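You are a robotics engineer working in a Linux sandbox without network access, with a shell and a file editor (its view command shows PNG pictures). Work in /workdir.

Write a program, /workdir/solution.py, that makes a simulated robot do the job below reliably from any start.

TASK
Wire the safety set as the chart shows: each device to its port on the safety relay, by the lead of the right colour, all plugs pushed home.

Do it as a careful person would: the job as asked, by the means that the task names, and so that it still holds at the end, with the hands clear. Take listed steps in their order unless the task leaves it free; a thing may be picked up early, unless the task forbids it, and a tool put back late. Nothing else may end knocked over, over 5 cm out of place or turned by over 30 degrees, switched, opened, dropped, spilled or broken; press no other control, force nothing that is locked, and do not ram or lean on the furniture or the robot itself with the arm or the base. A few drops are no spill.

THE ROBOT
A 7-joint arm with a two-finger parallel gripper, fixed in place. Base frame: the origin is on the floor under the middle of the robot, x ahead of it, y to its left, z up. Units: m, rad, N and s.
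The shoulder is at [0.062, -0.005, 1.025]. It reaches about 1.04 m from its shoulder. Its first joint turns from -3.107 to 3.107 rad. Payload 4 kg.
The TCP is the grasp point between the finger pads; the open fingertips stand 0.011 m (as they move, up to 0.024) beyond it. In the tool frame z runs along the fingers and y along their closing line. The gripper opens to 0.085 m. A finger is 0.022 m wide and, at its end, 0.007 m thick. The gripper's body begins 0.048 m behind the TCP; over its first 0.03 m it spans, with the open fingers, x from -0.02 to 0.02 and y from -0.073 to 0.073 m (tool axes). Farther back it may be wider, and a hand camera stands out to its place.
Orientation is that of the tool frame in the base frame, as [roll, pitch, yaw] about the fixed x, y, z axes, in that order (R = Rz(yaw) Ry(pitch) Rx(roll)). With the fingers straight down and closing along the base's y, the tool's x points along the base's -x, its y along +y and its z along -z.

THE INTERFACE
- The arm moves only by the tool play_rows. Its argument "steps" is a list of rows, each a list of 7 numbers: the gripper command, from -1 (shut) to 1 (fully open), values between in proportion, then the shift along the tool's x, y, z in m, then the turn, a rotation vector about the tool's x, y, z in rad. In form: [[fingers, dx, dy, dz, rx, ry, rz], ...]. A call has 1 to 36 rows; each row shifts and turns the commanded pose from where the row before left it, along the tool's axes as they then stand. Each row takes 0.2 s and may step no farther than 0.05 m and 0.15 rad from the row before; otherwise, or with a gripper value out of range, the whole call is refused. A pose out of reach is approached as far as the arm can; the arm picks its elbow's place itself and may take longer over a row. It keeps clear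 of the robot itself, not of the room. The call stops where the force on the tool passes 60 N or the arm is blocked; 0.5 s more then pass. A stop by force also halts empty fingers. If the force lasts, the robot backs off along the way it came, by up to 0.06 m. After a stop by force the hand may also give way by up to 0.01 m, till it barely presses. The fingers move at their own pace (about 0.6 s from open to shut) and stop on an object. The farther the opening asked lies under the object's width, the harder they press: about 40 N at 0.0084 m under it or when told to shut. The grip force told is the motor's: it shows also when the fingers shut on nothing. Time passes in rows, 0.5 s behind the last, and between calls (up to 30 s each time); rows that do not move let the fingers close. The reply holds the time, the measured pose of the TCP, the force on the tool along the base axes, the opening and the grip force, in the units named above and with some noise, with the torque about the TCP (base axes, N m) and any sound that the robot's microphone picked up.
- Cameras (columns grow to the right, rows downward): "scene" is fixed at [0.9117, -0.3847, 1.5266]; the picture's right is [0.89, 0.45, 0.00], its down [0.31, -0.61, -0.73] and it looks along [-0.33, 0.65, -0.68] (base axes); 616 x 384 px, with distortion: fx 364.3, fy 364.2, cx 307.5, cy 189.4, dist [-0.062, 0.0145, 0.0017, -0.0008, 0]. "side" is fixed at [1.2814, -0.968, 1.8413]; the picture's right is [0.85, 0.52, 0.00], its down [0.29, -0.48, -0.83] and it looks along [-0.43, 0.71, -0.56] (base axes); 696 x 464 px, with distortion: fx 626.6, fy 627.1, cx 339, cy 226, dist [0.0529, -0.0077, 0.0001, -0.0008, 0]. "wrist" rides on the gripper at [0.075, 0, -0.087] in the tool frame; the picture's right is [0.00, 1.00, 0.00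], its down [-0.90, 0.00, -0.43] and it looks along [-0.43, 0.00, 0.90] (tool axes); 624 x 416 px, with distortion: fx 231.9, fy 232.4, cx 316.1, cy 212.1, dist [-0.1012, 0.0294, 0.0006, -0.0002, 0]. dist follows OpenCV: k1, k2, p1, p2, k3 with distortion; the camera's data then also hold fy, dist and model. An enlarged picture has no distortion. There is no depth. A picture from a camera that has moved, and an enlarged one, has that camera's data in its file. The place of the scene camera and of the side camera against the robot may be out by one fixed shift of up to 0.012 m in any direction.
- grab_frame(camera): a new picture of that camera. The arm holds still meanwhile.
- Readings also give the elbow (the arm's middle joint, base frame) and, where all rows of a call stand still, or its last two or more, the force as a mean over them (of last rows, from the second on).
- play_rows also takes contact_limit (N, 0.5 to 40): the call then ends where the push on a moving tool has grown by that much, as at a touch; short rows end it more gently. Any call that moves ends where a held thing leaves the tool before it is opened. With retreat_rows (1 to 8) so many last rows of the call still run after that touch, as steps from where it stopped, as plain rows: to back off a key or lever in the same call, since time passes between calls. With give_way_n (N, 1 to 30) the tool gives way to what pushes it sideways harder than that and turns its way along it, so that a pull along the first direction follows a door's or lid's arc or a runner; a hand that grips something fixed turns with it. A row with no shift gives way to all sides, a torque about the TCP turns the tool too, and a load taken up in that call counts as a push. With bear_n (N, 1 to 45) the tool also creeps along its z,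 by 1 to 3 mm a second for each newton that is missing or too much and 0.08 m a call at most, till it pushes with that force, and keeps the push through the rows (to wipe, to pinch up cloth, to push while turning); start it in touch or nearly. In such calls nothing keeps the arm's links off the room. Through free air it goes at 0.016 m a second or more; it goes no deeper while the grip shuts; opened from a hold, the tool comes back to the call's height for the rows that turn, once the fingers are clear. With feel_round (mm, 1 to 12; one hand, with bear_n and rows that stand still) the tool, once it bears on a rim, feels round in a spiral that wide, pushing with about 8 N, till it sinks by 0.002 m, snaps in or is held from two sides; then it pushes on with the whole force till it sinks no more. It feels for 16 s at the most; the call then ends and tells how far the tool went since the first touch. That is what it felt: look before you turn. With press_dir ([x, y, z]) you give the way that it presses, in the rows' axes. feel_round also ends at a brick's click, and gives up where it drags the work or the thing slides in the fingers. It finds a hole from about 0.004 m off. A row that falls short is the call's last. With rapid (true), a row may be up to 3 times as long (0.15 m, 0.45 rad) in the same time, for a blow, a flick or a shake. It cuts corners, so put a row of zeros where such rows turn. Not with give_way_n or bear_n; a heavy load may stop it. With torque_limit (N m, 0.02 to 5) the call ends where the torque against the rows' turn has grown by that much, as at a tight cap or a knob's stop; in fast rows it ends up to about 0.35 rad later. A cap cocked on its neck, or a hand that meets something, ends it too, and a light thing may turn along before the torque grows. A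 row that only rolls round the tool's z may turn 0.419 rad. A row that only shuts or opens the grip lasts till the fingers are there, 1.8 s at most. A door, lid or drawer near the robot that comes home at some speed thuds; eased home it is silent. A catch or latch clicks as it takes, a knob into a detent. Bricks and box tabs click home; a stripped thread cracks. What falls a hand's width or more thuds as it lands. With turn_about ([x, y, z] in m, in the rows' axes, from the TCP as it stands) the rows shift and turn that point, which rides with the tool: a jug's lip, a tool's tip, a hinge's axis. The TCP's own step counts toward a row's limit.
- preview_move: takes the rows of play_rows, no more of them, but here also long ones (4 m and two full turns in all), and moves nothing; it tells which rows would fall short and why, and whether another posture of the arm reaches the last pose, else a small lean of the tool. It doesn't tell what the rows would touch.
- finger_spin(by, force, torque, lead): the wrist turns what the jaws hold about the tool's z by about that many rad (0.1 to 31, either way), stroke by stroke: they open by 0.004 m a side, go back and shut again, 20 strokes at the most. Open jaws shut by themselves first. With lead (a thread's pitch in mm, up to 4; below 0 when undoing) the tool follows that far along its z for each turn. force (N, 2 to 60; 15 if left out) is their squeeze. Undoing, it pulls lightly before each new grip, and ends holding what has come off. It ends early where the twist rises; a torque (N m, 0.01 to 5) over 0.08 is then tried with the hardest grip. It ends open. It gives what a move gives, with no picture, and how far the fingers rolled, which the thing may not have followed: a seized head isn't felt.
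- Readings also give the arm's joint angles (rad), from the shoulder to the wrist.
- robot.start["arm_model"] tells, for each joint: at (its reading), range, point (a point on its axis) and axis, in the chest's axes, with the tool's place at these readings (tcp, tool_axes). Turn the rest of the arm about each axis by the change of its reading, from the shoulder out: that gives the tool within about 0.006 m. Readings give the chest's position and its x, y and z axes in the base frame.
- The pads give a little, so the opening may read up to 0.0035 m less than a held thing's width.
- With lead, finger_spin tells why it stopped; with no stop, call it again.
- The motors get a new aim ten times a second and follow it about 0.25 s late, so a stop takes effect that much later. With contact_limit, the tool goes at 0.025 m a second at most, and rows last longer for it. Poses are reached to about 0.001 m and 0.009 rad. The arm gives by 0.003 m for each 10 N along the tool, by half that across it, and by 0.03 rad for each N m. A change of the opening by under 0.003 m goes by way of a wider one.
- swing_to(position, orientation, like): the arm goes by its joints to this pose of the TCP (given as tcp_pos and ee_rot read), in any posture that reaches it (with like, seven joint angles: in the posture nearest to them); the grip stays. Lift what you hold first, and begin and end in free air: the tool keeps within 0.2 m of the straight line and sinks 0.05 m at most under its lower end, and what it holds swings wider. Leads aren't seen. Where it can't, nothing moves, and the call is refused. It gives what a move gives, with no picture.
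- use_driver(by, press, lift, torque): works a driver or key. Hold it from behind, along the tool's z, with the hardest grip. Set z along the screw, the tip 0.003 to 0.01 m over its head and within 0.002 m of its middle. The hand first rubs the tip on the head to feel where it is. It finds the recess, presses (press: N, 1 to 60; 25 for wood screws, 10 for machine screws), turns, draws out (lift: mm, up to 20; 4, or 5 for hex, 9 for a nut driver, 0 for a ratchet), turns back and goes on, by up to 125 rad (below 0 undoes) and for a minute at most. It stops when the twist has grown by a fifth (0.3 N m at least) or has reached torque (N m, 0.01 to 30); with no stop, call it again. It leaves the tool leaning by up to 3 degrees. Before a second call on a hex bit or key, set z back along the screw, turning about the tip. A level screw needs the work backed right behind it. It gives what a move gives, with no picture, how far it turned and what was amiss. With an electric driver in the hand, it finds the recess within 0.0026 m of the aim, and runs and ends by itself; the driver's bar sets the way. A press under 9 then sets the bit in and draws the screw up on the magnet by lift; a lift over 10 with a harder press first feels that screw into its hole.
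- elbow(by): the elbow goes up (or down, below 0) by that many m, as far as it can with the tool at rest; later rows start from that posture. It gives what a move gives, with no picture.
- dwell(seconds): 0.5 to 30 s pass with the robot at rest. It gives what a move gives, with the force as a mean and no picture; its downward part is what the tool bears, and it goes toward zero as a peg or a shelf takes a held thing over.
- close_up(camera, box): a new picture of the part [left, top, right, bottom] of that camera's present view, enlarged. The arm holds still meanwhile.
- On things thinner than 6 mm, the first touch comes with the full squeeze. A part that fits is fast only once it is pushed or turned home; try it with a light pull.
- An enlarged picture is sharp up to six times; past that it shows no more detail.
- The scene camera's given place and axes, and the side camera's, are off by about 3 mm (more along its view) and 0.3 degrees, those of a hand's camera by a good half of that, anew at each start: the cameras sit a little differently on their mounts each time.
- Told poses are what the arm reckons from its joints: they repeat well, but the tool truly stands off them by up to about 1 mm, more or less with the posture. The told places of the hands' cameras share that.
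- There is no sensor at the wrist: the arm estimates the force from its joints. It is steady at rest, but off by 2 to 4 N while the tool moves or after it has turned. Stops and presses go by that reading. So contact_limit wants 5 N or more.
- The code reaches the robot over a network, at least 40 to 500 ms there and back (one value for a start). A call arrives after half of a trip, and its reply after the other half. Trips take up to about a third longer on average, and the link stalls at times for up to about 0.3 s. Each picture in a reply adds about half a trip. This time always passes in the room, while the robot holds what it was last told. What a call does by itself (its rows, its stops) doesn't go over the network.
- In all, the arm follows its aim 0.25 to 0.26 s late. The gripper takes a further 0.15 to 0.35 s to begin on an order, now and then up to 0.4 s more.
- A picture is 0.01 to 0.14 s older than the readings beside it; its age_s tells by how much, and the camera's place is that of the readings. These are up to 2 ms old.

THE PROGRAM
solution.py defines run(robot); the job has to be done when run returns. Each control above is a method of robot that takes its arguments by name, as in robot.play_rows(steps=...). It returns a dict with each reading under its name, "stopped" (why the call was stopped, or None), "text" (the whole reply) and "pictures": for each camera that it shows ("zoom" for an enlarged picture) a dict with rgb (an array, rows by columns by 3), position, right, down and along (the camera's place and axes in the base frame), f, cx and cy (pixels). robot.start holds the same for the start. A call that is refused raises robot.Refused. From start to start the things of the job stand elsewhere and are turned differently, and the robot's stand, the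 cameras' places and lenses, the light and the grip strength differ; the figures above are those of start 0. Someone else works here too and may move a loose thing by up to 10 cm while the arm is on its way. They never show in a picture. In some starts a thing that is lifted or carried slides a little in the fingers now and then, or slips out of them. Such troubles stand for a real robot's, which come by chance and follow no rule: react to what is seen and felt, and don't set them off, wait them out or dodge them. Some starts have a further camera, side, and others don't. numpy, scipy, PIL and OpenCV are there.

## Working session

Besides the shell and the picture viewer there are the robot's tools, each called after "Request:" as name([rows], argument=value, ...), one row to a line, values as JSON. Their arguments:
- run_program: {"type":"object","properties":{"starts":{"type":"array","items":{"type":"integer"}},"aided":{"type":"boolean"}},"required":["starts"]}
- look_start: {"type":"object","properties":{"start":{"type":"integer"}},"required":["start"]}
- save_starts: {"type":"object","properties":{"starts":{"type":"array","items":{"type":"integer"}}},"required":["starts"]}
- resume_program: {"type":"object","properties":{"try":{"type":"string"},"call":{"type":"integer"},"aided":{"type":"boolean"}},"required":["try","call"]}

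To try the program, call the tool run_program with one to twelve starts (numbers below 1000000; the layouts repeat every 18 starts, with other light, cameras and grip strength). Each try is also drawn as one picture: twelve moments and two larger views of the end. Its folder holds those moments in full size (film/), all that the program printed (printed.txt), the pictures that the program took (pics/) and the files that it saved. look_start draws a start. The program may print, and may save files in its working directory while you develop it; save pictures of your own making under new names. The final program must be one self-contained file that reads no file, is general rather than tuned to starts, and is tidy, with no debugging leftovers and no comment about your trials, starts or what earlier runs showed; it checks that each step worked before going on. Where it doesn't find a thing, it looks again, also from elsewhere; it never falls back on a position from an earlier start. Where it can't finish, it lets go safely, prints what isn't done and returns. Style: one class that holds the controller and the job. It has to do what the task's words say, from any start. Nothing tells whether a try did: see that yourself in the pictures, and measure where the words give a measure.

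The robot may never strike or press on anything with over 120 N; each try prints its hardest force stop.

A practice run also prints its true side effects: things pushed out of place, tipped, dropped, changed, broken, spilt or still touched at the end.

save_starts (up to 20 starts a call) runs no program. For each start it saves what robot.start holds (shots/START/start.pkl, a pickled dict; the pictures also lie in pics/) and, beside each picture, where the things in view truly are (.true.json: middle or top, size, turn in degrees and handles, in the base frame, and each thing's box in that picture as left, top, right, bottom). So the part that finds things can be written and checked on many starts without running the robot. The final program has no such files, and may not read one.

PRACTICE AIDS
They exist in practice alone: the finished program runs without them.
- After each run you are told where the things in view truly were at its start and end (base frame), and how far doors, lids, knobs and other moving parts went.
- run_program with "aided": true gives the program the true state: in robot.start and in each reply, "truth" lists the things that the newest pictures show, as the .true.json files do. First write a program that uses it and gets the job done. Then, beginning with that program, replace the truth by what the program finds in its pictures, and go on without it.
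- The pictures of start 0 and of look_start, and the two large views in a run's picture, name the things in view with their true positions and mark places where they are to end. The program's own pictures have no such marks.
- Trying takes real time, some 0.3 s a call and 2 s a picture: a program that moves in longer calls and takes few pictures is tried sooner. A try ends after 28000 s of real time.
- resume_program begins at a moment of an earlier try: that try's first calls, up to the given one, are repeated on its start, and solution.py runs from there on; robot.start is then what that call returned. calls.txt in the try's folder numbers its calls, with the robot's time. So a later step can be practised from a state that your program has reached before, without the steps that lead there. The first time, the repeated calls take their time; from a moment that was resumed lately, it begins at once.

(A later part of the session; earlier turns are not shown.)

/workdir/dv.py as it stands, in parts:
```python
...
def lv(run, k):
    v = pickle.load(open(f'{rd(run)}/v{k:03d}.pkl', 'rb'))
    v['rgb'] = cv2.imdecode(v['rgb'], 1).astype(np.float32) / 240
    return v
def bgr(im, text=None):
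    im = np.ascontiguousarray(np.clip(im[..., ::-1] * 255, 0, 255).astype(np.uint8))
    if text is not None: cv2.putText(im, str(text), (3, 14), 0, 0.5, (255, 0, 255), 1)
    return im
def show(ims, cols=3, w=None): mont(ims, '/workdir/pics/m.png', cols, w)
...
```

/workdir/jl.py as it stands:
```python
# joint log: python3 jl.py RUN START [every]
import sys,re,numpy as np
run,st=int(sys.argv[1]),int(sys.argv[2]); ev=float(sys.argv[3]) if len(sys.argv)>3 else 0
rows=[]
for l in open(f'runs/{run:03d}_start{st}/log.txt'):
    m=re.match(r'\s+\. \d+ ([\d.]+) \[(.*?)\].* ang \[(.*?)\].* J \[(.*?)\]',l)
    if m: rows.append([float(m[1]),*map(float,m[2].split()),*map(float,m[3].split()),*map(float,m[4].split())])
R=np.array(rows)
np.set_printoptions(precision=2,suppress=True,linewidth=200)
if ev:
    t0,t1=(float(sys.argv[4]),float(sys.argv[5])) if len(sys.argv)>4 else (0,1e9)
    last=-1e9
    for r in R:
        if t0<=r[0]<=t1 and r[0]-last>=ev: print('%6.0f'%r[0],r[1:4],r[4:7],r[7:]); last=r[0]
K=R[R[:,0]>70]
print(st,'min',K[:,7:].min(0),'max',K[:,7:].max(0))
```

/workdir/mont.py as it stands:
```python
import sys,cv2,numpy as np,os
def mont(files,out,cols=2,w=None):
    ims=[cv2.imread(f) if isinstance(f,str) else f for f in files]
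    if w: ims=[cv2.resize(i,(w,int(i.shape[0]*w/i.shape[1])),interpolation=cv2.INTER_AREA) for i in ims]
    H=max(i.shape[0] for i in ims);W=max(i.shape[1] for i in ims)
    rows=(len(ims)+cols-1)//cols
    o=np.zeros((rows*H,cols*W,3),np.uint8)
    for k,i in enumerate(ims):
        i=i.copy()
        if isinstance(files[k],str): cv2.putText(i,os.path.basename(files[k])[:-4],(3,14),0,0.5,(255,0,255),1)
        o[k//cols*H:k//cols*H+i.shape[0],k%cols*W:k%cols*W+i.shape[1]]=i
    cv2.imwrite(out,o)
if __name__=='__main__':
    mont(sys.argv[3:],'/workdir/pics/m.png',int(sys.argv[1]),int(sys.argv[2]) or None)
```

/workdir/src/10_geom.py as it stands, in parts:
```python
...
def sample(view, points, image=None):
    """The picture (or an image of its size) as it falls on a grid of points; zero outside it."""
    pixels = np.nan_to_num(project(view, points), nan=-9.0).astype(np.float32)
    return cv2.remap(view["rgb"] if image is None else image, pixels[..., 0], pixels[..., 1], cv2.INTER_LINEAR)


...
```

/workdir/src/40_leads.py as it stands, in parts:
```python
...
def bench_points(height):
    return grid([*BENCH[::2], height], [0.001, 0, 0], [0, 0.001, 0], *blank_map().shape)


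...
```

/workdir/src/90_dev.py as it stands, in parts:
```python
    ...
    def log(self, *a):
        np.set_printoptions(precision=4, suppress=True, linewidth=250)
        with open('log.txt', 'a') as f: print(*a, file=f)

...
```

```bash
cd /workdir && python3 lg.py 22 32 200 330 -t -v | cut -c1-220; ls runs/020_start9 | head -20
```

```text
 . 47 206.7 [-0.0124 -0.3917 0.3074] err [ 0.1 0.4 -2.6] ang [-0.663 -0.003 0.001] F [-2.2 1.9 0.9] gap 0.0221
206 blue:
 . 49 214.4 [-0.0456 0.4444 0.3117] err [ 1.4 -0.2 1.7] ang [0.773 0.039 0.043] F [0.8 0.4 0.5] gap 0.0221 pick(0.02,0.40,-0.5 o28 t0.0)
 . 51 221.2 [0.0205 0.4021 0.0648] err [ 1. -0.6 -0. ] ang [-0.454 0.007 -0.005] F [0.4 1.1 0.7] gap 0.028 #52
 . 52 222.7 [0.0164 0.4057 0.0421] err [-0.1 0.5 -0.7] ang [-0.454 -0.002 0.001] F [-1.6 0.1 1.3] gap 0.028
 . 52 224.2 [0.0171 0.4052 0.0257] err [ 0.6 -0.1 0.9] ang [-0.454 0. 0. ] F [0.6 0.2 1.5] gap 0.028
 . 52 226.2 [0.0171 0.4052 0.0257] err [0. 0. 0.] ang [-0.454 0. 0. ] F [0.9 0.1 3.2] gap 0.0147
 . 52 231.2 [-0.0991 0.4048 0.4503] err [ 0.9 -0.4 0.3] ang [-0.461 0.11 0.117] F [-0.1 0.7 -2. ] gap 0.0147 first(-0.1 -0.036 1.0 0.0)
 . 52 235.4 [-0.0996 0.3637 0.3918] err [ 0.4 -0.3 -0.2] ang [-1.414 0.004 -0.001] F [-2.1 0.8 -1.2] gap 0.0147
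 . 52 243.1 [-0.0742 -0.0244 0.1207] err None ang [-0.538 -0.004 0.003] F [ 0.4 -1.1 1.2] gap 0.0147
 . 52 245.7 [-0.0599 -0.0354 0.0955] err [0.1 0.6 0.5] ang [-0.002 -0.003 0.004] F [1.2 1.3 1. ] gap 0.0147
 . 52 247.1 [-0.0496 -0.0362 0.0553] err [-0. -0.2 0.3] ang [ 0.007 0.002 -0.002] F [-1.1 2.8 0.3] gap 0.0147 held#53 [ 0.5 0.3 -1.4 -4.2 22.6] 1.0
 . 53 248.2 [-0.0375 -0.036 0.0559] err [ 0.2 -0.1 -0.5] ang [ 0.007 -0.022 -0.004] F [ 0. 0.6 -0.9] gap 0.0147
 . 53 249.2 [-0.0377 -0.036 0.057 ] err [-0. 0. 0.6] ang [ 0.007 -0.022 -0.004] F [ 0.1 0.8 -1.7] gap 0.0147
 . 53 252.2 [-0.0217 -0.0356 0.0564] err [-5. 0.4 -0.6] ang [-0.002 -0.033 -0.004] F [-10. -2.5 4. ] gap 0.0147 heard: snap push-1.0
 . 53 254.4 [-0.0217 -0.0356 0.0564] err [0. 0. 0.] ang [-0.004 -0.033 -0.003] F [ 0.1 -3. 1.6] gap 0.0221
 . 53 255.9 [-0.0176 -0.0356 0.0944] err [ 4.1 -0. -0.6] ang [-0. -0.028 -0.001] F [-0.4 -1.9 1.3] gap 0.0224
   T 55 255.9 y0.05,-0.34 y0.05,-0.40 b-0.03,0.23 b-0.02,-0.04 r-0.02,-0.14 r-0.02,0.07 o0.03,0.29 o-0.19,-0.03 g-0.07,-0.45 g-0.05,-0.50
 . 55 259.6 [-0.0726 0.1262 0.3102] err [-0.5 -0.1 0.2] ang [0.293 0.005 0.002] F [ 1.1 -1.9 1.7] gap 0.0221
 . 57 265.7 [-0.0117 -0.3914 0.3103] err [0.2 0.6 0.3] ang [-0.663 0.001 0.001] F [-0.4 0.4 2.6] gap 0.0221
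265 blue:
 . 59 271.8 [-0.0758 0.1086 0.309 ] err [-0.7 0.2 -1. ] ang [ 0.258 -0.001 -0.006] F [ 0.9 -0.2 1.4] gap 0.0221 NOGRIP pull(-0.036)
 . 61 276.9 [-0.0224 -0.035 0.0844] err [-0.4 1. -0.6] ang [ 0.002 -0.005 0.002] F [ 0.4 -1. 2.4] gap 0.0221
 . 61 278.9 [-0.0215 -0.0368 0.0546] err [ 0.5 -0.8 -0.4] ang [-0. 0.007 0.002] F [-0.9 0.8 0.8] gap 0.0221
 . 61 280.6 [-0.0216 -0.0362 0.0547] err [-0.1 0.6 0.1] ang [0.003 0.007 0.003] F [-1.8 0.4 1.1] gap 0.0147
 . 61 282.8 [-0.0464 -0.0365 0.0544] err [ 0.3 -0.3 -0.3] ang [-0. 0.007 0.002] F [-0.4 1. -3. ] gap 0.0147 heard: pop
 . 61 287.4 [-0.0991 -0.0355 0.4502] err [0.9 1. 0.2] ang [-0.005 0.005 -0.004] F [-0.8 1.1 -1.3] gap 0.0147 first(-0.1 -0.036 1.0 0.2)
 . 61 292.2 [-0.1005 0.3642 0.394 ] err [-0.5 0.2 2. ] ang [-1.41 0.003 0.003] F [-0.6 0.8 -2.2] gap 0.0147
 . 61 300.0 [-0.0759 -0.0252 0.1191] err None ang [-0.541 -0.003 0.004] F [-1.1 0.7 -1.5] gap 0.0147
 . 61 302.6 [-0.0625 -0.036 0.0952] err [-2.5 -0. 0.2] ang [-0.002 -0.003 0.004] F [-3.5 0.3 0.5] gap 0.0147
 . 61 303.9 [-0.0495 -0.0359 0.0547] err [ 0.1 0.1 -0.3] ang [-0.002 0.002 -0.002] F [-1.5 -1.2 0.8] gap 0.0147 held#62 [ -0.5 0.3 1. -2.5 -19.7] 1.0
 . 62 305.1 [-0.0374 -0.036 0.0536] err [ 0.1 0.1 -0.6] ang [ 0.007 0.017 -0.005] F [ 0.4 0.1 -1.9] gap 0.0147
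 . 62 306.1 [-0.0372 -0.036 0.0549] err [0.3 0.1 0.7] ang [-0.002 0.025 0.003] F [ 0.8 -1. 0.5] gap 0.0147
 . 62 309.1 [-0.0217 -0.0358 0.0544] err [-5.5 0.2 -0.5] ang [-0. 0.012 -0. ] F [-12.4 2.5 -0.4] gap 0.0147 heard: snap push-0.8
 . 62 311.1 [-0.0218 -0.0358 0.0545] err [-0.1 0.1 0.1] ang [-0. 0.012 -0. ] F [-2. 2.3 -2.8] gap 0.0221
 . 62 312.8 [-0.0168 -0.0365 0.0958] err [ 4.9 -0.7 0.8] ang [-0.002 0.024 0.002] F [-0.4 -0.3 -2.3] gap 0.0221
   T 64 312.8 y0.05,-0.34 y0.05,-0.40 b-0.10,0.24 b-0.02,-0.04 r-0.02,-0.14 r-0.02,0.07 o0.03,0.29 o-0.20,-0.03 g-0.07,-0.45 g-0.05,-0.50
 . 64 316.5 [-0.0719 0.1246 0.3101] err [0.3 0.5 0.1] ang [ 0.295 -0.005 0. ] F [-0.7 -0.1 -0.6] gap 0.0221
 . 66 322.4 [-0.0134 -0.3921 0.3115] err [-1.6 -0. 1.5] ang [-0.664 0.008 -0.001] F [-2.2 0.4 -2.2] gap 0.0221
322 blue:
 . 68 328.6 [-0.1334 0.1382 0.3108] err [0.5 0.6 0.8] ang [ 0.363 -0.003 0.003] F [-1.1 0.5 -2.9] gap 0.0221 pick(-0.10,0.24,1.4 o28 t0.0)
calls.txt
film
film.png
log.txt
pics
printed.txt
solution.py
start.pkl
states.pkl
v001.pkl
v002.pkl
v003.pkl
v004.pkl
v005.pkl
v006.pkl
v007.pkl
v008.pkl
v009.pkl
v010.pkl
v011.pkl
```

```bash
cd /workdir && grep -n "def lay_out" -A22 runs/020_start9/solution.py; grep -n "def experiment" -A60 runs/020_start9/solution.py | head -90; grep -n "def go" -A18 runs/020_start9/solution.py;  grep -n "LAYING_PATH\|LEAD_DROP" runs/020_start9/solution.py
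```

```text
881:    def lay_out(self, start, yaw, drop, end):
882-        """Lets the lead's end down beside start and draws it towards yaw, so that it trails and can't roll that way.
883-
884-        The lead hangs by drop from the fingers, which finish in the pose end.
885-        """
886-        way = [self.pose([*start + drop * along * heading(yaw)[:2], drop * height], yaw, self.hold[1]) for along, height in LAYING_PATH]
887-        return (self.go(way[0] + [0, 0, HANG_Z - way[0][2], 0, 0, 0], way[0], step=0.045, gently=True, still=3)
888-                and self.go(*way[1:], end, step=0.025, gently=True))
889-
890-    def put_down(self, side):
891-        """Lays a held plug down before the rack, pointing to that side, and opens the fingers."""
892-        x, y, z = self.tool()[0]
893-        if self.reading["finger_gap"] > 0.001 and self.go(self.pose([min(x, -0.05), y, max(z, LOW_Z)], self.present_pose()[3]), step=0.015):
894-            self.go(self.pose([LANDING_X, y + side * 0.04, LOW_Z], side * np.pi / 2), step=0.015)
895-            self.slide([0, 0, 0.034 - self.tool()[0][2]], step=0.005, contact_limit=8)
896-        self.set_fingers(PLUG_OPENING)
897-
898-    # ------------------------------------------------------------ plugging in
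899-
900-    def plug_pose(self, place):
901-        """The tool pose that holds the plug at a place, level and pointing at the rack."""
902-        depth, tilt = self.hold
903-        return self.pose(place - depth * heading(0.0, tilt - np.pi / 2), 0.0, tilt)
603:    def go(self, *targets, step=0.04, gently=False, **options):
604-        """Moves through poses in straight lines, leaning the tool where the arm needs that.
605-
606-        Gently, the path is averaged over one swing of a hanging lead, which then stays calm.
607-        """
608-        path = self.present_pose()[None]
609-        for target in map(self.leaned, targets):
610-            change = target - path[-1]
611-            count = int(max(np.linalg.norm(change[:3]), 0.3 * np.linalg.norm(change[3:])) / step) + 1
612-            path = np.vstack([path, np.linspace(path[-1], target, count + 1)[1:]])
613-        if gently:
614-            path = np.pad(path, ((SWING_ROWS - 1,), (0,)), "edge")
615-            path = np.lib.stride_tricks.sliding_window_view(path, SWING_ROWS, 0).mean(2)
616-        return self.play([(pose[:3], tool_axes(*pose[3:])) for pose in map(self.leaned, path[1:])], **options)
617-
618-    def slide(self, shift, **options):
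619-        return self.go(self.present_pose() + [*shift, 0, 0, 0], **options)
620-
621-    def travel(self, target):
30:LANDING_X, LAID_LENGTH, LEAD_DROP = -0.10, 0.335, 0.40
31:LAYING_PATH = ((0.0, 0.98), (0.10, 0.95), (0.25, 0.90), (0.42, 0.82), (0.75, 0.62), (0.92, 0.42))
886:        way = [self.pose([*start + drop * along * heading(yaw)[:2], drop * height], yaw, self.hold[1]) for along, height in LAYING_PATH]
1091:                start = np.array([LANDING_X, y + side * LEAD_DROP])
1092:                self.lay_out(start, -side * np.pi / 2, LEAD_DROP, self.plug_pose([-0.06, y, 0.078]))
```

```bash
cd /workdir && python3 dv.py "(22,32)" 2 700 55 56 60 65
```

```text
(no output)
```

View /workdir/pics/m.png

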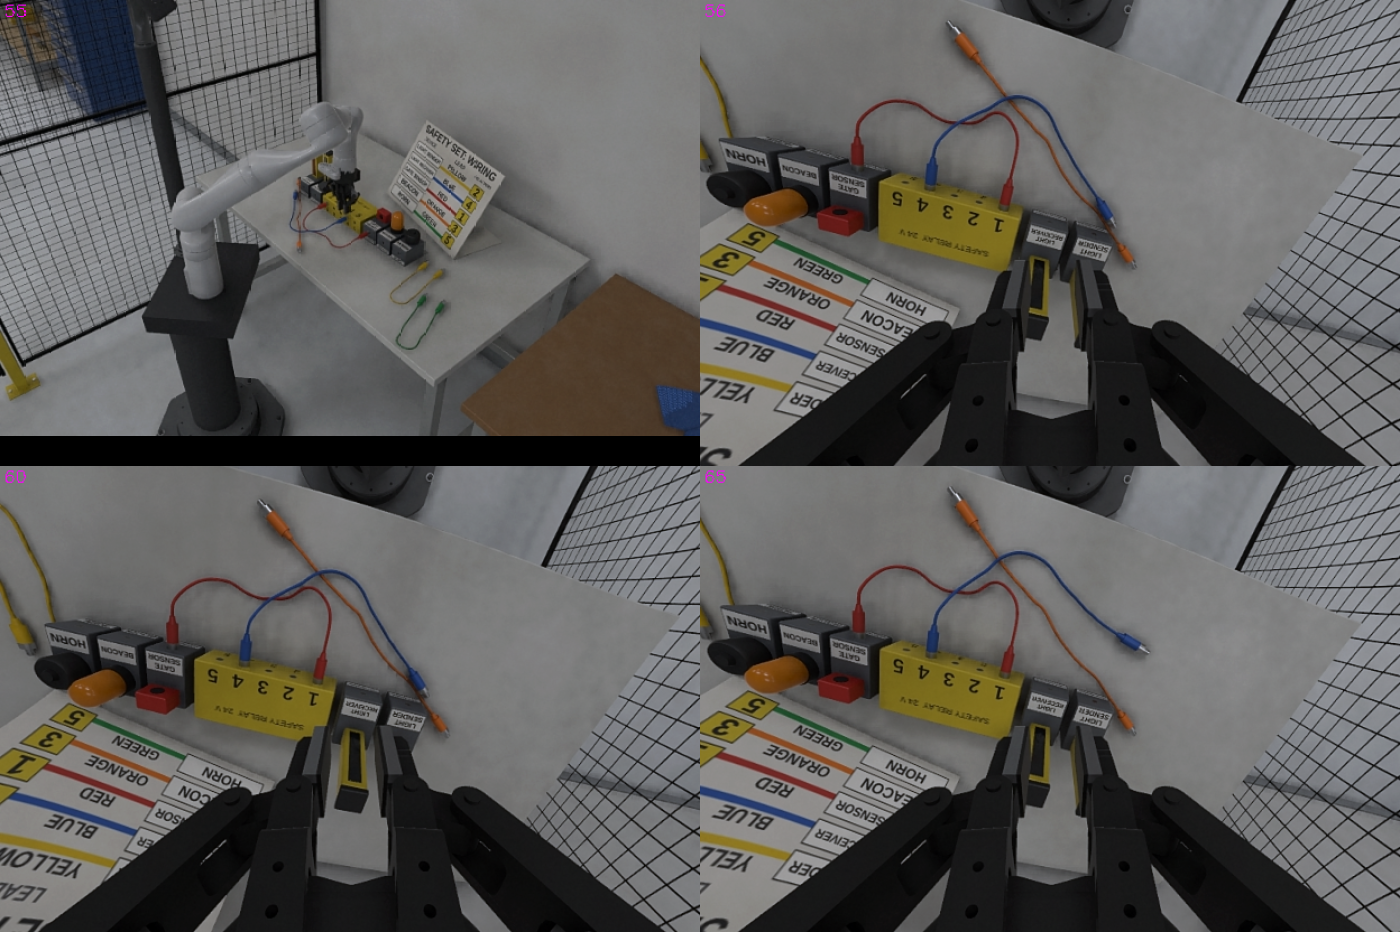

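```bash
cd /workdir && sed -n 1060,1130p runs/020_start9/solution.py; grep -n "def lift_clear" -A14 runs/020_start9/solution.py; grep -v "^  \." runs/020_start9/log.txt | cut -c1-200 | tail -42
```

```text
            self.look_over(spot)
        def watch(c, n, tag):
            for _ in range(n):
                self.watch(c, tag=tag); self.reading = self.robot.dwell(seconds=2.5)
            self.watch(c, tag=tag)
        k = int(round(abs(self.origin[0] * 7919 + self.origin[1] * 104729) * 10))
        for i, c in enumerate(['blue', 'red', 'green', 'yellow']):
            variant = (i + k) % 3
            maps = self.look_over(self.last_seen[c])
            maps, speed = self.drift(maps, c)
            grip = self.plug_grip(maps, c) if variant == 2 else None
            grip = grip or self.cable_grip(maps, c)
            if not grip or not self.pick(c, grip): continue
            here = self.present_pose()
            side = np.sign(here[1])
            if variant == 0:
                self.go(here + [0, 0, 0.01, 0, 0, 0], here + [max(-0.15, -0.2 - here[0]), 0, 0.01, 0, 0, 0], step=0.02)
            elif variant == 1:
                self.go(here + [0, 0, 0.28, 0, 0, 0], gently=True)
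                self.go(here + [max(-0.15, -0.2 - here[0]), 0, 0.01, 0, 0, 0], gently=True, step=0.025)
            else:
                self.go(here + [0, 0, 0.06, 0, 0, 0], self.pose([-0.13, here[1] - side * 0.15, 0.08], -side * np.pi / 2), self.pose([-0.13, here[1] - side * 0.2, 0.035], -side * np.pi / 2), step=0.02)
            self.set_fingers(PLUG_OPENING); self.slide([0, 0, 0.1])
            watch(c, 3, f'{c} V{variant}')
        # lay-out trials with orange
        c = 'orange'
        maps = self.look_over(self.last_seen[c])
        grip = self.plug_grip(maps, c)
        if grip and self.pick(c, grip):
            for y, side in ((-0.21, 1), (0.142, -1), (-0.142, 1), (0.072, -1)):
                self.lift_clear()
                start = np.array([LANDING_X, y + side * LEAD_DROP])
                self.lay_out(start, -side * np.pi / 2, LEAD_DROP, self.plug_pose([-0.06, y, 0.078]))
                self.go(self.plug_pose([-0.04, y, 0.038]), step=0.015)
                watch(c, 2, f'lay {y} {side}')


def run(robot):
    try:
        Wiring(robot).run()
    except KeyboardInterrupt:
        print("dev limit")
871:    def lift_clear(self):
872-        """Lifts the held lead straight up till it hangs free, and carries it round the rack's end to the front."""
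873-        here = self.present_pose()
874-        x, y = here[:2] - max(0.0, np.linalg.norm(here[:2] - self.shoulder()[:2]) - 0.78) * heading(self.bearing(here))[:2]
875-        way = [here + [0, 0, max(0.0, SAFE_Z - here[2]), 0, 0, 0], np.array([x, y, HANG_Z, *here[3:]])]
876-        if x > -0.05:
877-            y = y if x < -0.02 else max(y, 0.33) if y > 0 else min(y, -0.40)
878-            way += [np.array([x, y, HANG_Z, *here[3:]]), np.array([LANDING_X, y, HANG_Z, *here[3:]])]
879-        return self.go(*way, gently=True)
880-
881-    def lay_out(self, start, yaw, drop, end):
882-        """Lets the lead's end down beside start and draws it towards yaw, so that it trails and can't roll that way.
883-
884-        The lead hangs by drop from the fingers, which finish in the pose end.
885-        """
[[0.79, 0.49, 0.54, 0.37, 0.43], [0.59, 0.77, 0.46, 0.33, 0.39], [0.5, 0.36, 0.8, 0.34, 0.4], [0.36, 0.36, 0.32, 0.92, 0.54], [0.26, 0.25, 0.19, 0.35, 0.72]]
chart [ 0.147   0.0714 -0.053 ] 0.9044870138168335 [ 0.1474  0.0718 -0.0537] [('yellow', 0.036, 0.212), ('blue', -0.036, 0.142), ('red', 0.072, -0.142), ('orange', 0.0, -0.21), ('green', -0.072, -0.27
  drift blue [ 0.1 -0. ] 1.7000000000000028
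pick blue [ 0.0487  0.4266  0.0078 -0.0316  0.    ] 0.028 0.0 0.0
  fit 21 [ 0.047   0.4268  0.0083 -0.0377  0.0238] 1.0
W 22 111.9 blue V2 [-0.129  0.229  0.135] [ 0.067  0.384  0.008 -6.007] [ -0.14    0.222   0.008 -97.007]
W 23 115.2 blue V2 [-0.13   0.229  0.134] [ 0.067  0.384  0.008 -6.007] [ -0.139   0.222   0.008 -97.007]
W 24 118.4 blue V2 [-0.13   0.229  0.134] [ 0.067  0.384  0.008 -6.007] [ -0.139   0.222   0.008 -97.007]
W 25 121.7 blue V2 [-0.13   0.229  0.134] [ 0.067  0.384  0.008 -6.007] [ -0.139   0.222   0.008 -97.007]
  drift red [-0.3  0.1] 1.7999999999999972
pick red [-0.0393  0.3275  0.0021  2.7667  0.    ] 0.028 0.0 0.0
W 29 147.0 red V0 [-0.188  0.328  0.133] [ -0.038   0.356   0.008 -13.007] [ -0.064   0.294   0.008 -15.007]
W 30 150.3 red V0 [-0.188  0.328  0.133] [ -0.038   0.356   0.008 -13.007] [ -0.064   0.294   0.008 -16.007]
W 31 153.5 red V0 [-0.188  0.328  0.133] [ -0.038   0.356   0.008 -13.007] [ -0.064   0.294   0.008 -16.007]
W 32 156.8 red V0 [-0.188  0.328  0.133] [ -0.038   0.356   0.008 -13.007] [ -0.064   0.294   0.008 -16.007]
  drift green [0.1 0.1] 1.700000000000017
pick green [-0.1545 -0.4846  0.0021  2.9681  0.    ] 0.028 0.0 0.0
W 36 188.8 green V1 [-0.2   -0.486  0.134] [ -0.039  -0.501   0.008 -29.007] [ -0.091  -0.552   0.008 -27.007]
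W 37 192.1 green V1 [-0.2   -0.486  0.134] [ -0.038  -0.503   0.008 -28.007] [ -0.091  -0.552   0.008 -26.007]
W 38 195.3 green V1 [-0.2   -0.486  0.134] [ -0.038  -0.503   0.008 -28.007] [ -0.091  -0.552   0.008 -26.007]
W 39 198.5 green V1 [-0.2   -0.486  0.134] [ -0.038  -0.503   0.008 -28.007] [ -0.091  -0.552   0.008 -26.007]
  drift yellow [ 0.2 -0. ] 1.700000000000017
pick yellow [ 0.2    -0.3496  0.0078 -0.3416  0.    ] 0.028 0.1 0.0
  fit 42 [ 0.1978 -0.3487  0.0082 -0.3595  0.0206] 1.0
W 43 223.1 yellow V2 [ 0.096 -0.283  0.193] [  0.132  -0.305   0.008 -94.007] [   0.21    -0.414    0.008 -176.007]
W 44 226.4 yellow V2 [ 0.096 -0.283  0.193] [  0.136  -0.296   0.008 -90.007] [   0.221   -0.393    0.008 -169.007]
W 45 229.6 yellow V2 [ 0.096 -0.283  0.193] [  0.138  -0.294   0.008 -86.007] [   0.234   -0.38     0.008 -163.007]
W 46 232.8 yellow V2 [ 0.096 -0.283  0.193] [  0.139  -0.293   0.008 -76.007] [   0.25    -0.374    0.008 -166.007]
pick orange [-0.2286 -0.1529  0.0078 -1.8316  0.    ] 0.028 0.0 0.0
  fit 48 [-0.2288 -0.1508  0.0082 -1.8834  0.0117] 1.0
W 49 269.1 lay -0.21 1 [-0.039 -0.21   0.055] [-0.102  0.106  0.008 71.993] [  -0.034   -0.21     0.039 -117.007]
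W 50 272.4 lay -0.21 1 [-0.039 -0.21   0.056] [-0.102  0.106  0.008 71.993] [  -0.034   -0.21     0.039 -118.007]
W 51 275.6 lay -0.21 1 [-0.039 -0.21   0.056] [-0.102  0.106  0.008 71.993] [  -0.034   -0.21     0.039 -118.007]
W 52 297.1 lay 0.142 -1 [-0.04   0.142  0.054] [ -0.087  -0.178   0.008 107.993] [  -0.035    0.141    0.038 -112.007]
W 53 300.4 lay 0.142 -1 [-0.04   0.142  0.054] [ -0.087  -0.178   0.008 107.993] [  -0.035    0.141    0.038 -112.007]
W 54 303.6 lay 0.142 -1 [-0.04   0.142  0.054] [ -0.087  -0.178   0.008 107.993] [  -0.035    0.141    0.038 -112.007]
W 55 325.1 lay -0.142 1 [-0.04  -0.142  0.055] [-0.116  0.176  0.008 74.993] [  -0.034   -0.142    0.038 -130.007]
W 56 328.4 lay -0.142 1 [-0.04  -0.142  0.055] [-0.116  0.176  0.008 74.993] [  -0.034   -0.142    0.038 -131.007]
W 57 331.6 lay -0.142 1 [-0.04  -0.142  0.055] [-0.116  0.176  0.008 74.993] [  -0.034   -0.142    0.038 -131.007]
W 58 353.1 lay 0.072 -1 [-0.041  0.072  0.055] [ -0.1    -0.246   0.008 107.993] [  -0.036    0.072    0.038 -104.007]
W 59 356.4 lay 0.072 -1 [-0.041  0.071  0.055] [ -0.1    -0.246   0.008 107.993] [  -0.036    0.072    0.038 -105.007]
W 60 359.6 lay 0.072 -1 [-0.041  0.071  0.055] [ -0.1    -0.246   0.008 107.993] [  -0.036    0.072    0.038 -105.007]
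```

```bash
cd /workdir && cat > land.py <<'E'
import sys,re,numpy as np
run=int(sys.argv[1])
for st in map(int,sys.argv[2:]):
    L=open(f'runs/{run:03d}_start{st}/log.txt').read().split('\n')
    cur=None; how=''; out=[]
    for i,l in enumerate(L):
        if l.startswith('pick'): how='pick'
        if l.startswith('pull'): how='pull'
        if l.startswith('first'):
            p=l.split(); cur=[p[2],float(p[3]),float(p[4]),float(p[5]),how,float(p[1]),[]]; out.append(cur)
        if l.startswith('T ') and cur and len(cur[6])<1:
            pts=[tuple(map(float,t[1:].split(','))) for t in l.split()[3:] if t[0]==cur[0][0]]
            pts.sort(key=lambda q:-abs(q[1]-cur[2])); cur[6].append((l.split()[1],pts[0]))
    for c in out:
        if c[6]:
            k,(x,y)=c[6][0]; print(st,'%4d'%c[5],c[0][:3],c[4],'x%.2f y%.3f s%+d'%tuple(c[1:4]),'-> dx %+.2f len %.2f'%(x-c[1],(y-c[2])*c[3]),'#'+k)
E
python3 land.py 22 20 22 23 24 25 28 32 34 | sort -k3,3 -k7,7 -s
```

```text
20  649 blu pick x-0.10 y-0.036 s+1 -> dx +0.07 len 0.22 #108
20  710 blu pull x-0.10 y-0.036 s+1 -> dx -0.15 len 0.03 #115
20  771 blu pull x-0.10 y-0.036 s+1 -> dx +0.07 len 0.22 #122
20  831 blu pull x-0.10 y-0.036 s+1 -> dx +0.07 len 0.18 #129
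22  431 blu pick x-0.10 y-0.036 s+1 -> dx +0.01 len 0.27 #85
23  445 blu pick x-0.10 y-0.036 s+1 -> dx -0.16 len 0.01 #90
23  507 blu pull x-0.10 y-0.036 s+1 -> dx -0.15 len 0.02 #99
23  567 blu pull x-0.10 y-0.036 s+1 -> dx -0.16 len 0.02 #108
23  626 blu pull x-0.10 y-0.036 s+1 -> dx -0.16 len 0.04 #117
23  926 blu pull x-0.14 y-0.036 s+1 -> dx -0.12 len 0.01 #161
23 1021 blu pull x-0.14 y-0.036 s+1 -> dx -0.05 len 0.26 #171
24  527 blu pick x-0.10 y-0.036 s+1 -> dx +0.08 len 0.25 #109
24  585 blu pull x-0.10 y-0.036 s+1 -> dx +0.00 len 0.28 #116
25  490 blu pick x-0.10 y-0.036 s+1 -> dx +0.08 len 0.25 #88
25  546 blu pull x-0.10 y-0.036 s+1 -> dx +0.05 len 0.24 #95
28  523 blu pick x-0.10 y-0.036 s+1 -> dx -0.05 len 0.19 #95
32  231 blu pick x-0.10 y-0.036 s+1 -> dx +0.07 len 0.27 #55
32  287 blu pull x-0.10 y-0.036 s+1 -> dx +0.00 len 0.28 #64
34  613 blu pick x-0.10 y-0.036 s+1 -> dx +0.00 len 0.25 #125
23  974 blu pull x-0.10 y0.142 s-1 -> dx -0.16 len 0.01 #166
32 1016 gre pull x-0.10 y-0.278 s+1 -> dx -0.04 len 0.33 #169
22  756 gre pick x-0.10 y-0.072 s-1 -> dx +0.09 len 0.24 #133
22  813 gre pull x-0.10 y-0.072 s-1 -> dx -0.02 len 0.26 #138
23  843 gre pick x-0.10 y-0.072 s-1 -> dx +0.03 len 0.26 #150
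24  951 gre pick x-0.10 y-0.072 s-1 -> dx -0.15 len 0.01 #173
24  998 gre pull x-0.10 y-0.072 s-1 -> dx -0.05 len 0.33 #176
25  821 gre pick x-0.10 y-0.072 s-1 -> dx +0.06 len 0.25 #135
25  869 gre pull x-0.10 y-0.072 s-1 -> dx +0.02 len 0.27 #140
28  776 gre pick x-0.10 y-0.072 s-1 -> dx -0.15 len 0.04 #134
28  823 gre pull x-0.10 y-0.072 s-1 -> dx +0.02 len 0.27 #139
32  792 gre pick x-0.10 y-0.072 s-1 -> dx +0.11 len 0.25 #144
32  837 gre pull x-0.10 y-0.072 s-1 -> dx +0.07 len 0.15 #149
32  881 gre pull x-0.10 y-0.072 s-1 -> dx -0.15 len 0.03 #154
32  926 gre pull x-0.10 y-0.072 s-1 -> dx -0.15 len 0.02 #159
32  970 gre pull x-0.10 y-0.072 s-1 -> dx +0.09 len 0.24 #164
32 1061 gre pull x-0.10 y-0.072 s-1 -> dx +0.00 len 0.28 #174
34  970 gre pick x-0.10 y-0.072 s-1 -> dx -0.08 len 0.22 #178
34 1017 gre pull x-0.10 y-0.072 s-1 -> dx -0.11 len 0.09 #183
34 1065 gre pull x-0.10 y-0.072 s-1 -> dx -0.09 len 0.21 #188
34 1147 gre pull x-0.10 y-0.072 s-1 -> dx -0.10 len 0.12 #199
20  160 ora pick x-0.10 y-0.210 s+1 -> dx -0.16 len 0.02 #35
23  130 ora pick x-0.10 y-0.210 s+1 -> dx -0.02 len 0.31 #33
28  116 ora pick x-0.10 y-0.210 s+1 -> dx -0.04 len 0.31 #31
34  114 ora pick x-0.10 y-0.210 s+1 -> dx -0.16 len 0.05 #33
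34  181 ora pull x-0.10 y-0.210 s+1 -> dx -0.17 len -0.01 #46
34  244 ora pull x-0.10 y-0.210 s+1 -> dx -0.01 len 0.31 #57
20  242 ora pull x-0.12 y0.000 s-1 -> dx -0.03 len 0.31 #46
22  124 ora pick x-0.10 y0.000 s-1 -> dx -0.02 len 0.31 #31
24  412 ora pick x-0.10 y0.000 s-1 -> dx -0.02 len 0.32 #86
25  118 ora pick x-0.10 y0.000 s-1 -> dx -0.12 len 0.29 #31
32  442 ora pick x-0.14 y0.000 s-1 -> dx -0.06 len 0.18 #93
32  497 ora pull x-0.14 y0.000 s-1 -> dx -0.03 len 0.21 #98
20  381 red pick x-0.10 y-0.142 s+1 -> dx +0.05 len 0.27 #70
20  453 red pull x-0.10 y-0.142 s+1 -> dx +0.08 len 0.21 #79
22  238 red pick x-0.10 y-0.142 s+1 -> dx +0.07 len 0.13 #53
22  301 red pull x-0.10 y-0.142 s+1 -> dx +0.01 len 0.26 #63
23  250 red pick x-0.10 y-0.142 s+1 -> dx +0.08 len 0.00 #55
23  317 red pull x-0.10 y-0.142 s+1 -> dx -0.03 len 0.32 #66
24  123 red pick x-0.09 y-0.142 s+1 -> dx -0.04 len 0.31 #33
24  268 red pull x-0.09 y-0.142 s+1 -> dx -0.04 len 0.32 #59
25  363 red pick x-0.10 y-0.142 s+1 -> dx +0.07 len 0.21 #69
25  423 red pull x-0.10 y-0.142 s+1 -> dx +0.07 len 0.21 #78
28  304 red pick x-0.10 y-0.142 s+1 -> dx +0.04 len 0.27 #63
32  107 red pick x-0.09 y-0.142 s+1 -> dx +0.01 len 0.32 #31
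34  492 red pick x-0.14 y-0.142 s+1 -> dx +0.05 len 0.25 #101
20  523 red pull x-0.14 y0.072 s-1 -> dx -0.01 len 0.32 #88
24  198 red pull x-0.09 y0.072 s-1 -> dx +0.04 len 0.25 #46
24  340 red pull x-0.09 y0.072 s-1 -> dx +0.03 len 0.24 #72
25  955 red pull x-0.10 y0.072 s-1 -> dx -0.04 len 0.32 #151
20  891 yel pick x-0.13 y0.036 s+1 -> dx -0.04 len -0.21 #135
22  531 yel pick x-0.10 y0.036 s+1 -> dx +0.12 len 0.22 #103
22  589 yel pull x-0.10 y0.036 s+1 -> dx +0.13 len 0.22 #110
22  646 yel pull x-0.10 y0.036 s+1 -> dx +0.12 len 0.22 #117
22  701 yel pull x-0.10 y0.036 s+1 -> dx +0.13 len 0.22 #124
22  897 yel pull x-0.10 y0.036 s+1 -> dx +0.13 len 0.22 #149
22  945 yel pull x-0.10 y0.036 s+1 -> dx +0.13 len 0.21 #154
23  686 yel pick x-0.13 y0.036 s+1 -> dx -0.12 len 0.25 #127
23  743 yel pull x-0.10 y0.036 s+1 -> dx -0.06 len 0.31 #134
24  693 yel pick x-0.10 y0.036 s+1 -> dx +0.13 len 0.22 #136
24  751 yel pull x-0.10 y0.036 s+1 -> dx +0.11 len 0.22 #143
24  807 yel pull x-0.10 y0.036 s+1 -> dx +0.01 len 0.25 #150
25  644 yel pick x-0.10 y0.036 s+1 -> dx +0.08 len 0.00 #112
25  714 yel pull x-0.10 y0.036 s+1 -> dx -0.05 len 0.31 #119
28  619 yel pick x-0.10 y0.036 s+1 -> dx +0.13 len 0.22 #111
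28  677 yel pull x-0.10 y0.036 s+1 -> dx +0.00 len 0.26 #118
32  589 yel pick x-0.10 y0.036 s+1 -> dx +0.13 len 0.22 #114
32  644 yel pull x-0.10 y0.036 s+1 -> dx +0.08 len 0.22 #121
32  699 yel pull x-0.10 y0.036 s+1 -> dx +0.02 len 0.25 #128
34  715 yel pick x-0.10 y0.036 s+1 -> dx -0.15 len 0.01 #145
34  815 yel pull x-0.13 y0.036 s+1 -> dx -0.12 len 0.03 #156
34  867 yel pull x-0.14 y0.036 s+1 -> dx -0.11 len 0.02 #163
34  918 yel pull x-0.14 y0.036 s+1 -> dx +0.05 len 0.31 #170
22  991 yel pull x-0.10 y0.212 s-1 -> dx -0.07 len 0.32 #159
22 1038 yel pull x-0.10 y0.212 s-1 -> dx -0.07 len 0.32 #164
```

```bash
cd /workdir && python3 - <<'E'
from dv import *
import re
def nxt(st,k):
    # first survey after truth dump k
    return k+1
items=[(25,57),(25,63),(34,87),(34,95),(28,51),(28,83),(23,91),(22,104),(32,150),(34,179),(34,184),(24,34)]
ims=[]
for st,k in items:
    v=lv((22,st),k)
    im=bgr(sample(v,bench_points(0.006)))[::-1,::-1]
    im=np.ascontiguousarray(im); cv2.putText(im,f'{st}:{k}',(3,30),0,1,(255,0,255),2); ims.append(im)
print(ims[0].shape)
show(ims,3,600)
E
```

```text
(630, 1240, 3)
```

View /workdir/pics/m.png

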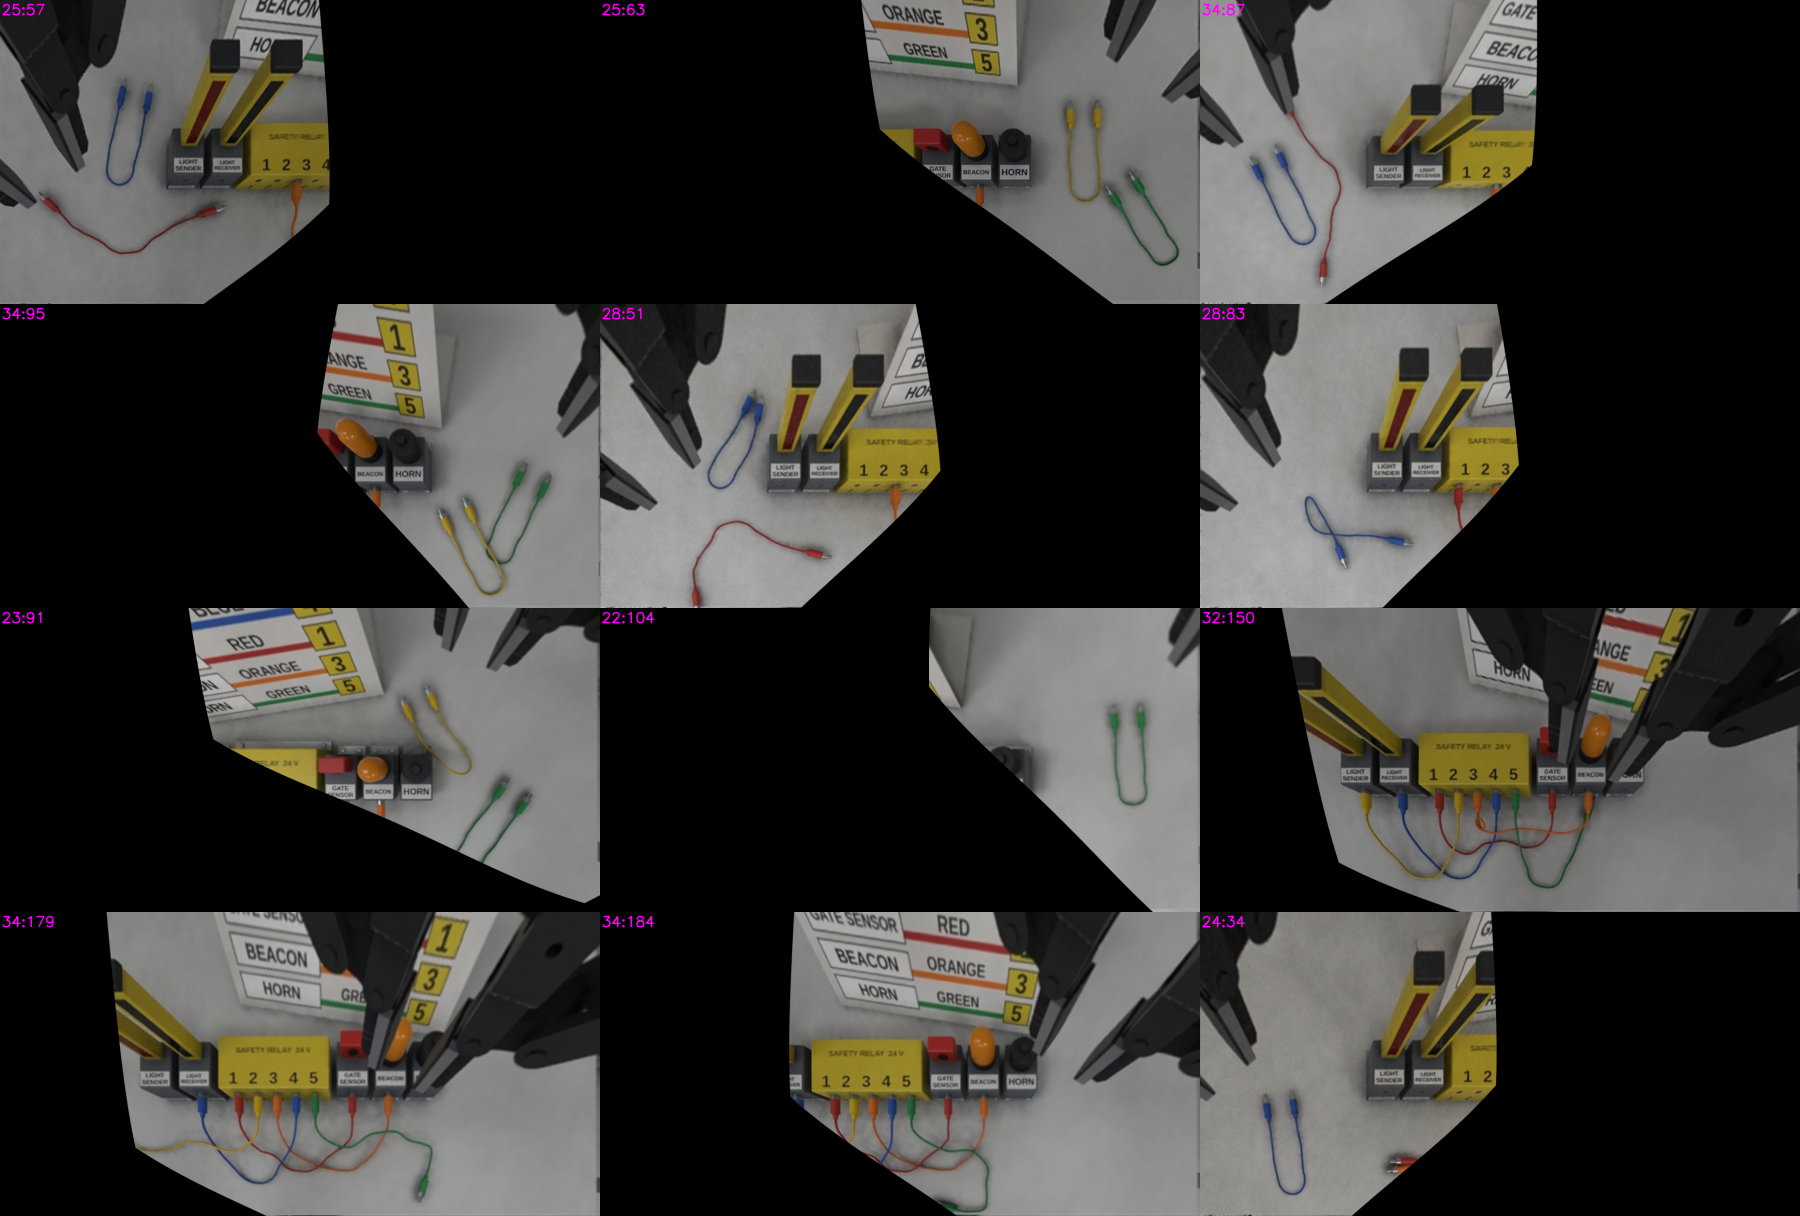

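```bash
cd /workdir
cat > land.py <<'E'
import sys,re,numpy as np
run=int(sys.argv[1])
for st in map(int,sys.argv[2:]):
    L=open(f'runs/{run:03d}_start{st}/log.txt').read().split('\n')
    cur=None; how=''; out=[]; T=None; hand={}
    for i,l in enumerate(L):
        if l.startswith('pick'):
            how='pick'; p=l.replace('[',' ').replace(']',' ').split(); c=p[2]; xy=np.array([float(p[3]),float(p[4])]); yaw=float(p[6])
            pts=[np.array(list(map(float,t[1:].split(',')))) for t in T.split()[3:] if t[0]==c[0]]
            o=max(pts,key=lambda q:np.linalg.norm(q-xy))-xy
            hand[c]=(o@[np.cos(yaw),np.sin(yaw)],o@[-np.sin(yaw),np.cos(yaw)])
        if l.startswith('pull'): how='pull'
        if l.startswith('first'):
            p=l.split(); cur=[p[2],float(p[3]),float(p[4]),float(p[5]),how,float(p[1]),[],hand[p[2]]]; out.append(cur)
        if l.startswith('T '): T=l
        if l.startswith('T ') and cur and len(cur[6])<1:
            pts=[tuple(map(float,t[1:].split(','))) for t in l.split()[3:] if t[0]==cur[0][0]]
            pts.sort(key=lambda q:-abs(q[1]-cur[2])-abs(q[0])); cur[6].append((l.split()[1],pts[0]))
    for c in out:
        if c[6]:
            k,(x,y)=c[6][0]; U='U' if abs(c[7][0])<0.06 else 'I'
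            print(U,'same' if c[7][1]*c[3]>0 else 'oppo',st,'%4d'%c[5],c[0][:3],c[4],'y%.3f s%+d'%tuple(c[2:4]),'other %.2f %.2f'%c[7],'-> x %+.2f len %.2f'%(x,(y-c[2])*c[3]),'#'+k)
E
python3 land.py 22 20 22 23 24 25 28 32 34 | grep pick | sort -k1,2 -s
```

```text
I oppo 24  951 gre pick y-0.072 s-1 other -0.20 0.26 -> x -0.25 len 0.01 #173
I same 20  160 ora pick y-0.210 s+1 other -0.39 0.00 -> x -0.26 len 0.02 #35
I same 22  124 ora pick y0.000 s-1 other -0.39 -0.01 -> x -0.12 len 0.31 #31
I same 23  130 ora pick y-0.210 s+1 other -0.39 0.01 -> x -0.12 len 0.31 #33
I same 24  412 ora pick y0.000 s-1 other -0.39 -0.03 -> x -0.12 len 0.32 #86
U oppo 20  891 yel pick y0.036 s+1 other -0.01 -0.06 -> x -0.17 len -0.21 #135
U oppo 23  250 red pick y-0.142 s+1 other 0.02 -0.06 -> x -0.25 len 0.00 #55
U oppo 23  445 blu pick y-0.036 s+1 other -0.02 -0.04 -> x -0.26 len 0.01 #90
U oppo 23  686 yel pick y0.036 s+1 other 0.00 -0.06 -> x -0.25 len 0.25 #127
U oppo 24  123 red pick y-0.142 s+1 other 0.00 -0.06 -> x -0.13 len 0.31 #33
U same 20  381 red pick y-0.142 s+1 other 0.01 0.05 -> x -0.05 len 0.27 #70
U same 20  649 blu pick y-0.036 s+1 other 0.01 0.06 -> x -0.03 len 0.22 #108
U same 22  238 red pick y-0.142 s+1 other 0.01 0.06 -> x -0.03 len 0.13 #53
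U same 22  431 blu pick y-0.036 s+1 other -0.00 0.07 -> x -0.09 len 0.27 #85
U same 22  531 yel pick y0.036 s+1 other -0.00 0.06 -> x +0.02 len 0.22 #103
U same 22  756 gre pick y-0.072 s-1 other -0.00 -0.05 -> x -0.01 len 0.24 #133
U same 23  843 gre pick y-0.072 s-1 other 0.00 -0.06 -> x -0.07 len 0.26 #150
U same 24  527 blu pick y-0.036 s+1 other 0.00 0.06 -> x -0.02 len 0.25 #109
U same 24  693 yel pick y0.036 s+1 other 0.00 0.06 -> x +0.03 len 0.22 #136Traceback (most recent call last):
  File "/workdir/land.py", line 10, in <module>
    o=max(pts,key=lambda q:np.linalg.norm(q-xy))-xy
      ~~~^^^^^^^^^^^^^^^^^^^^^^^^^^^^^^^^^^^^^^^
ValueError: max() iterable argument is empty
```

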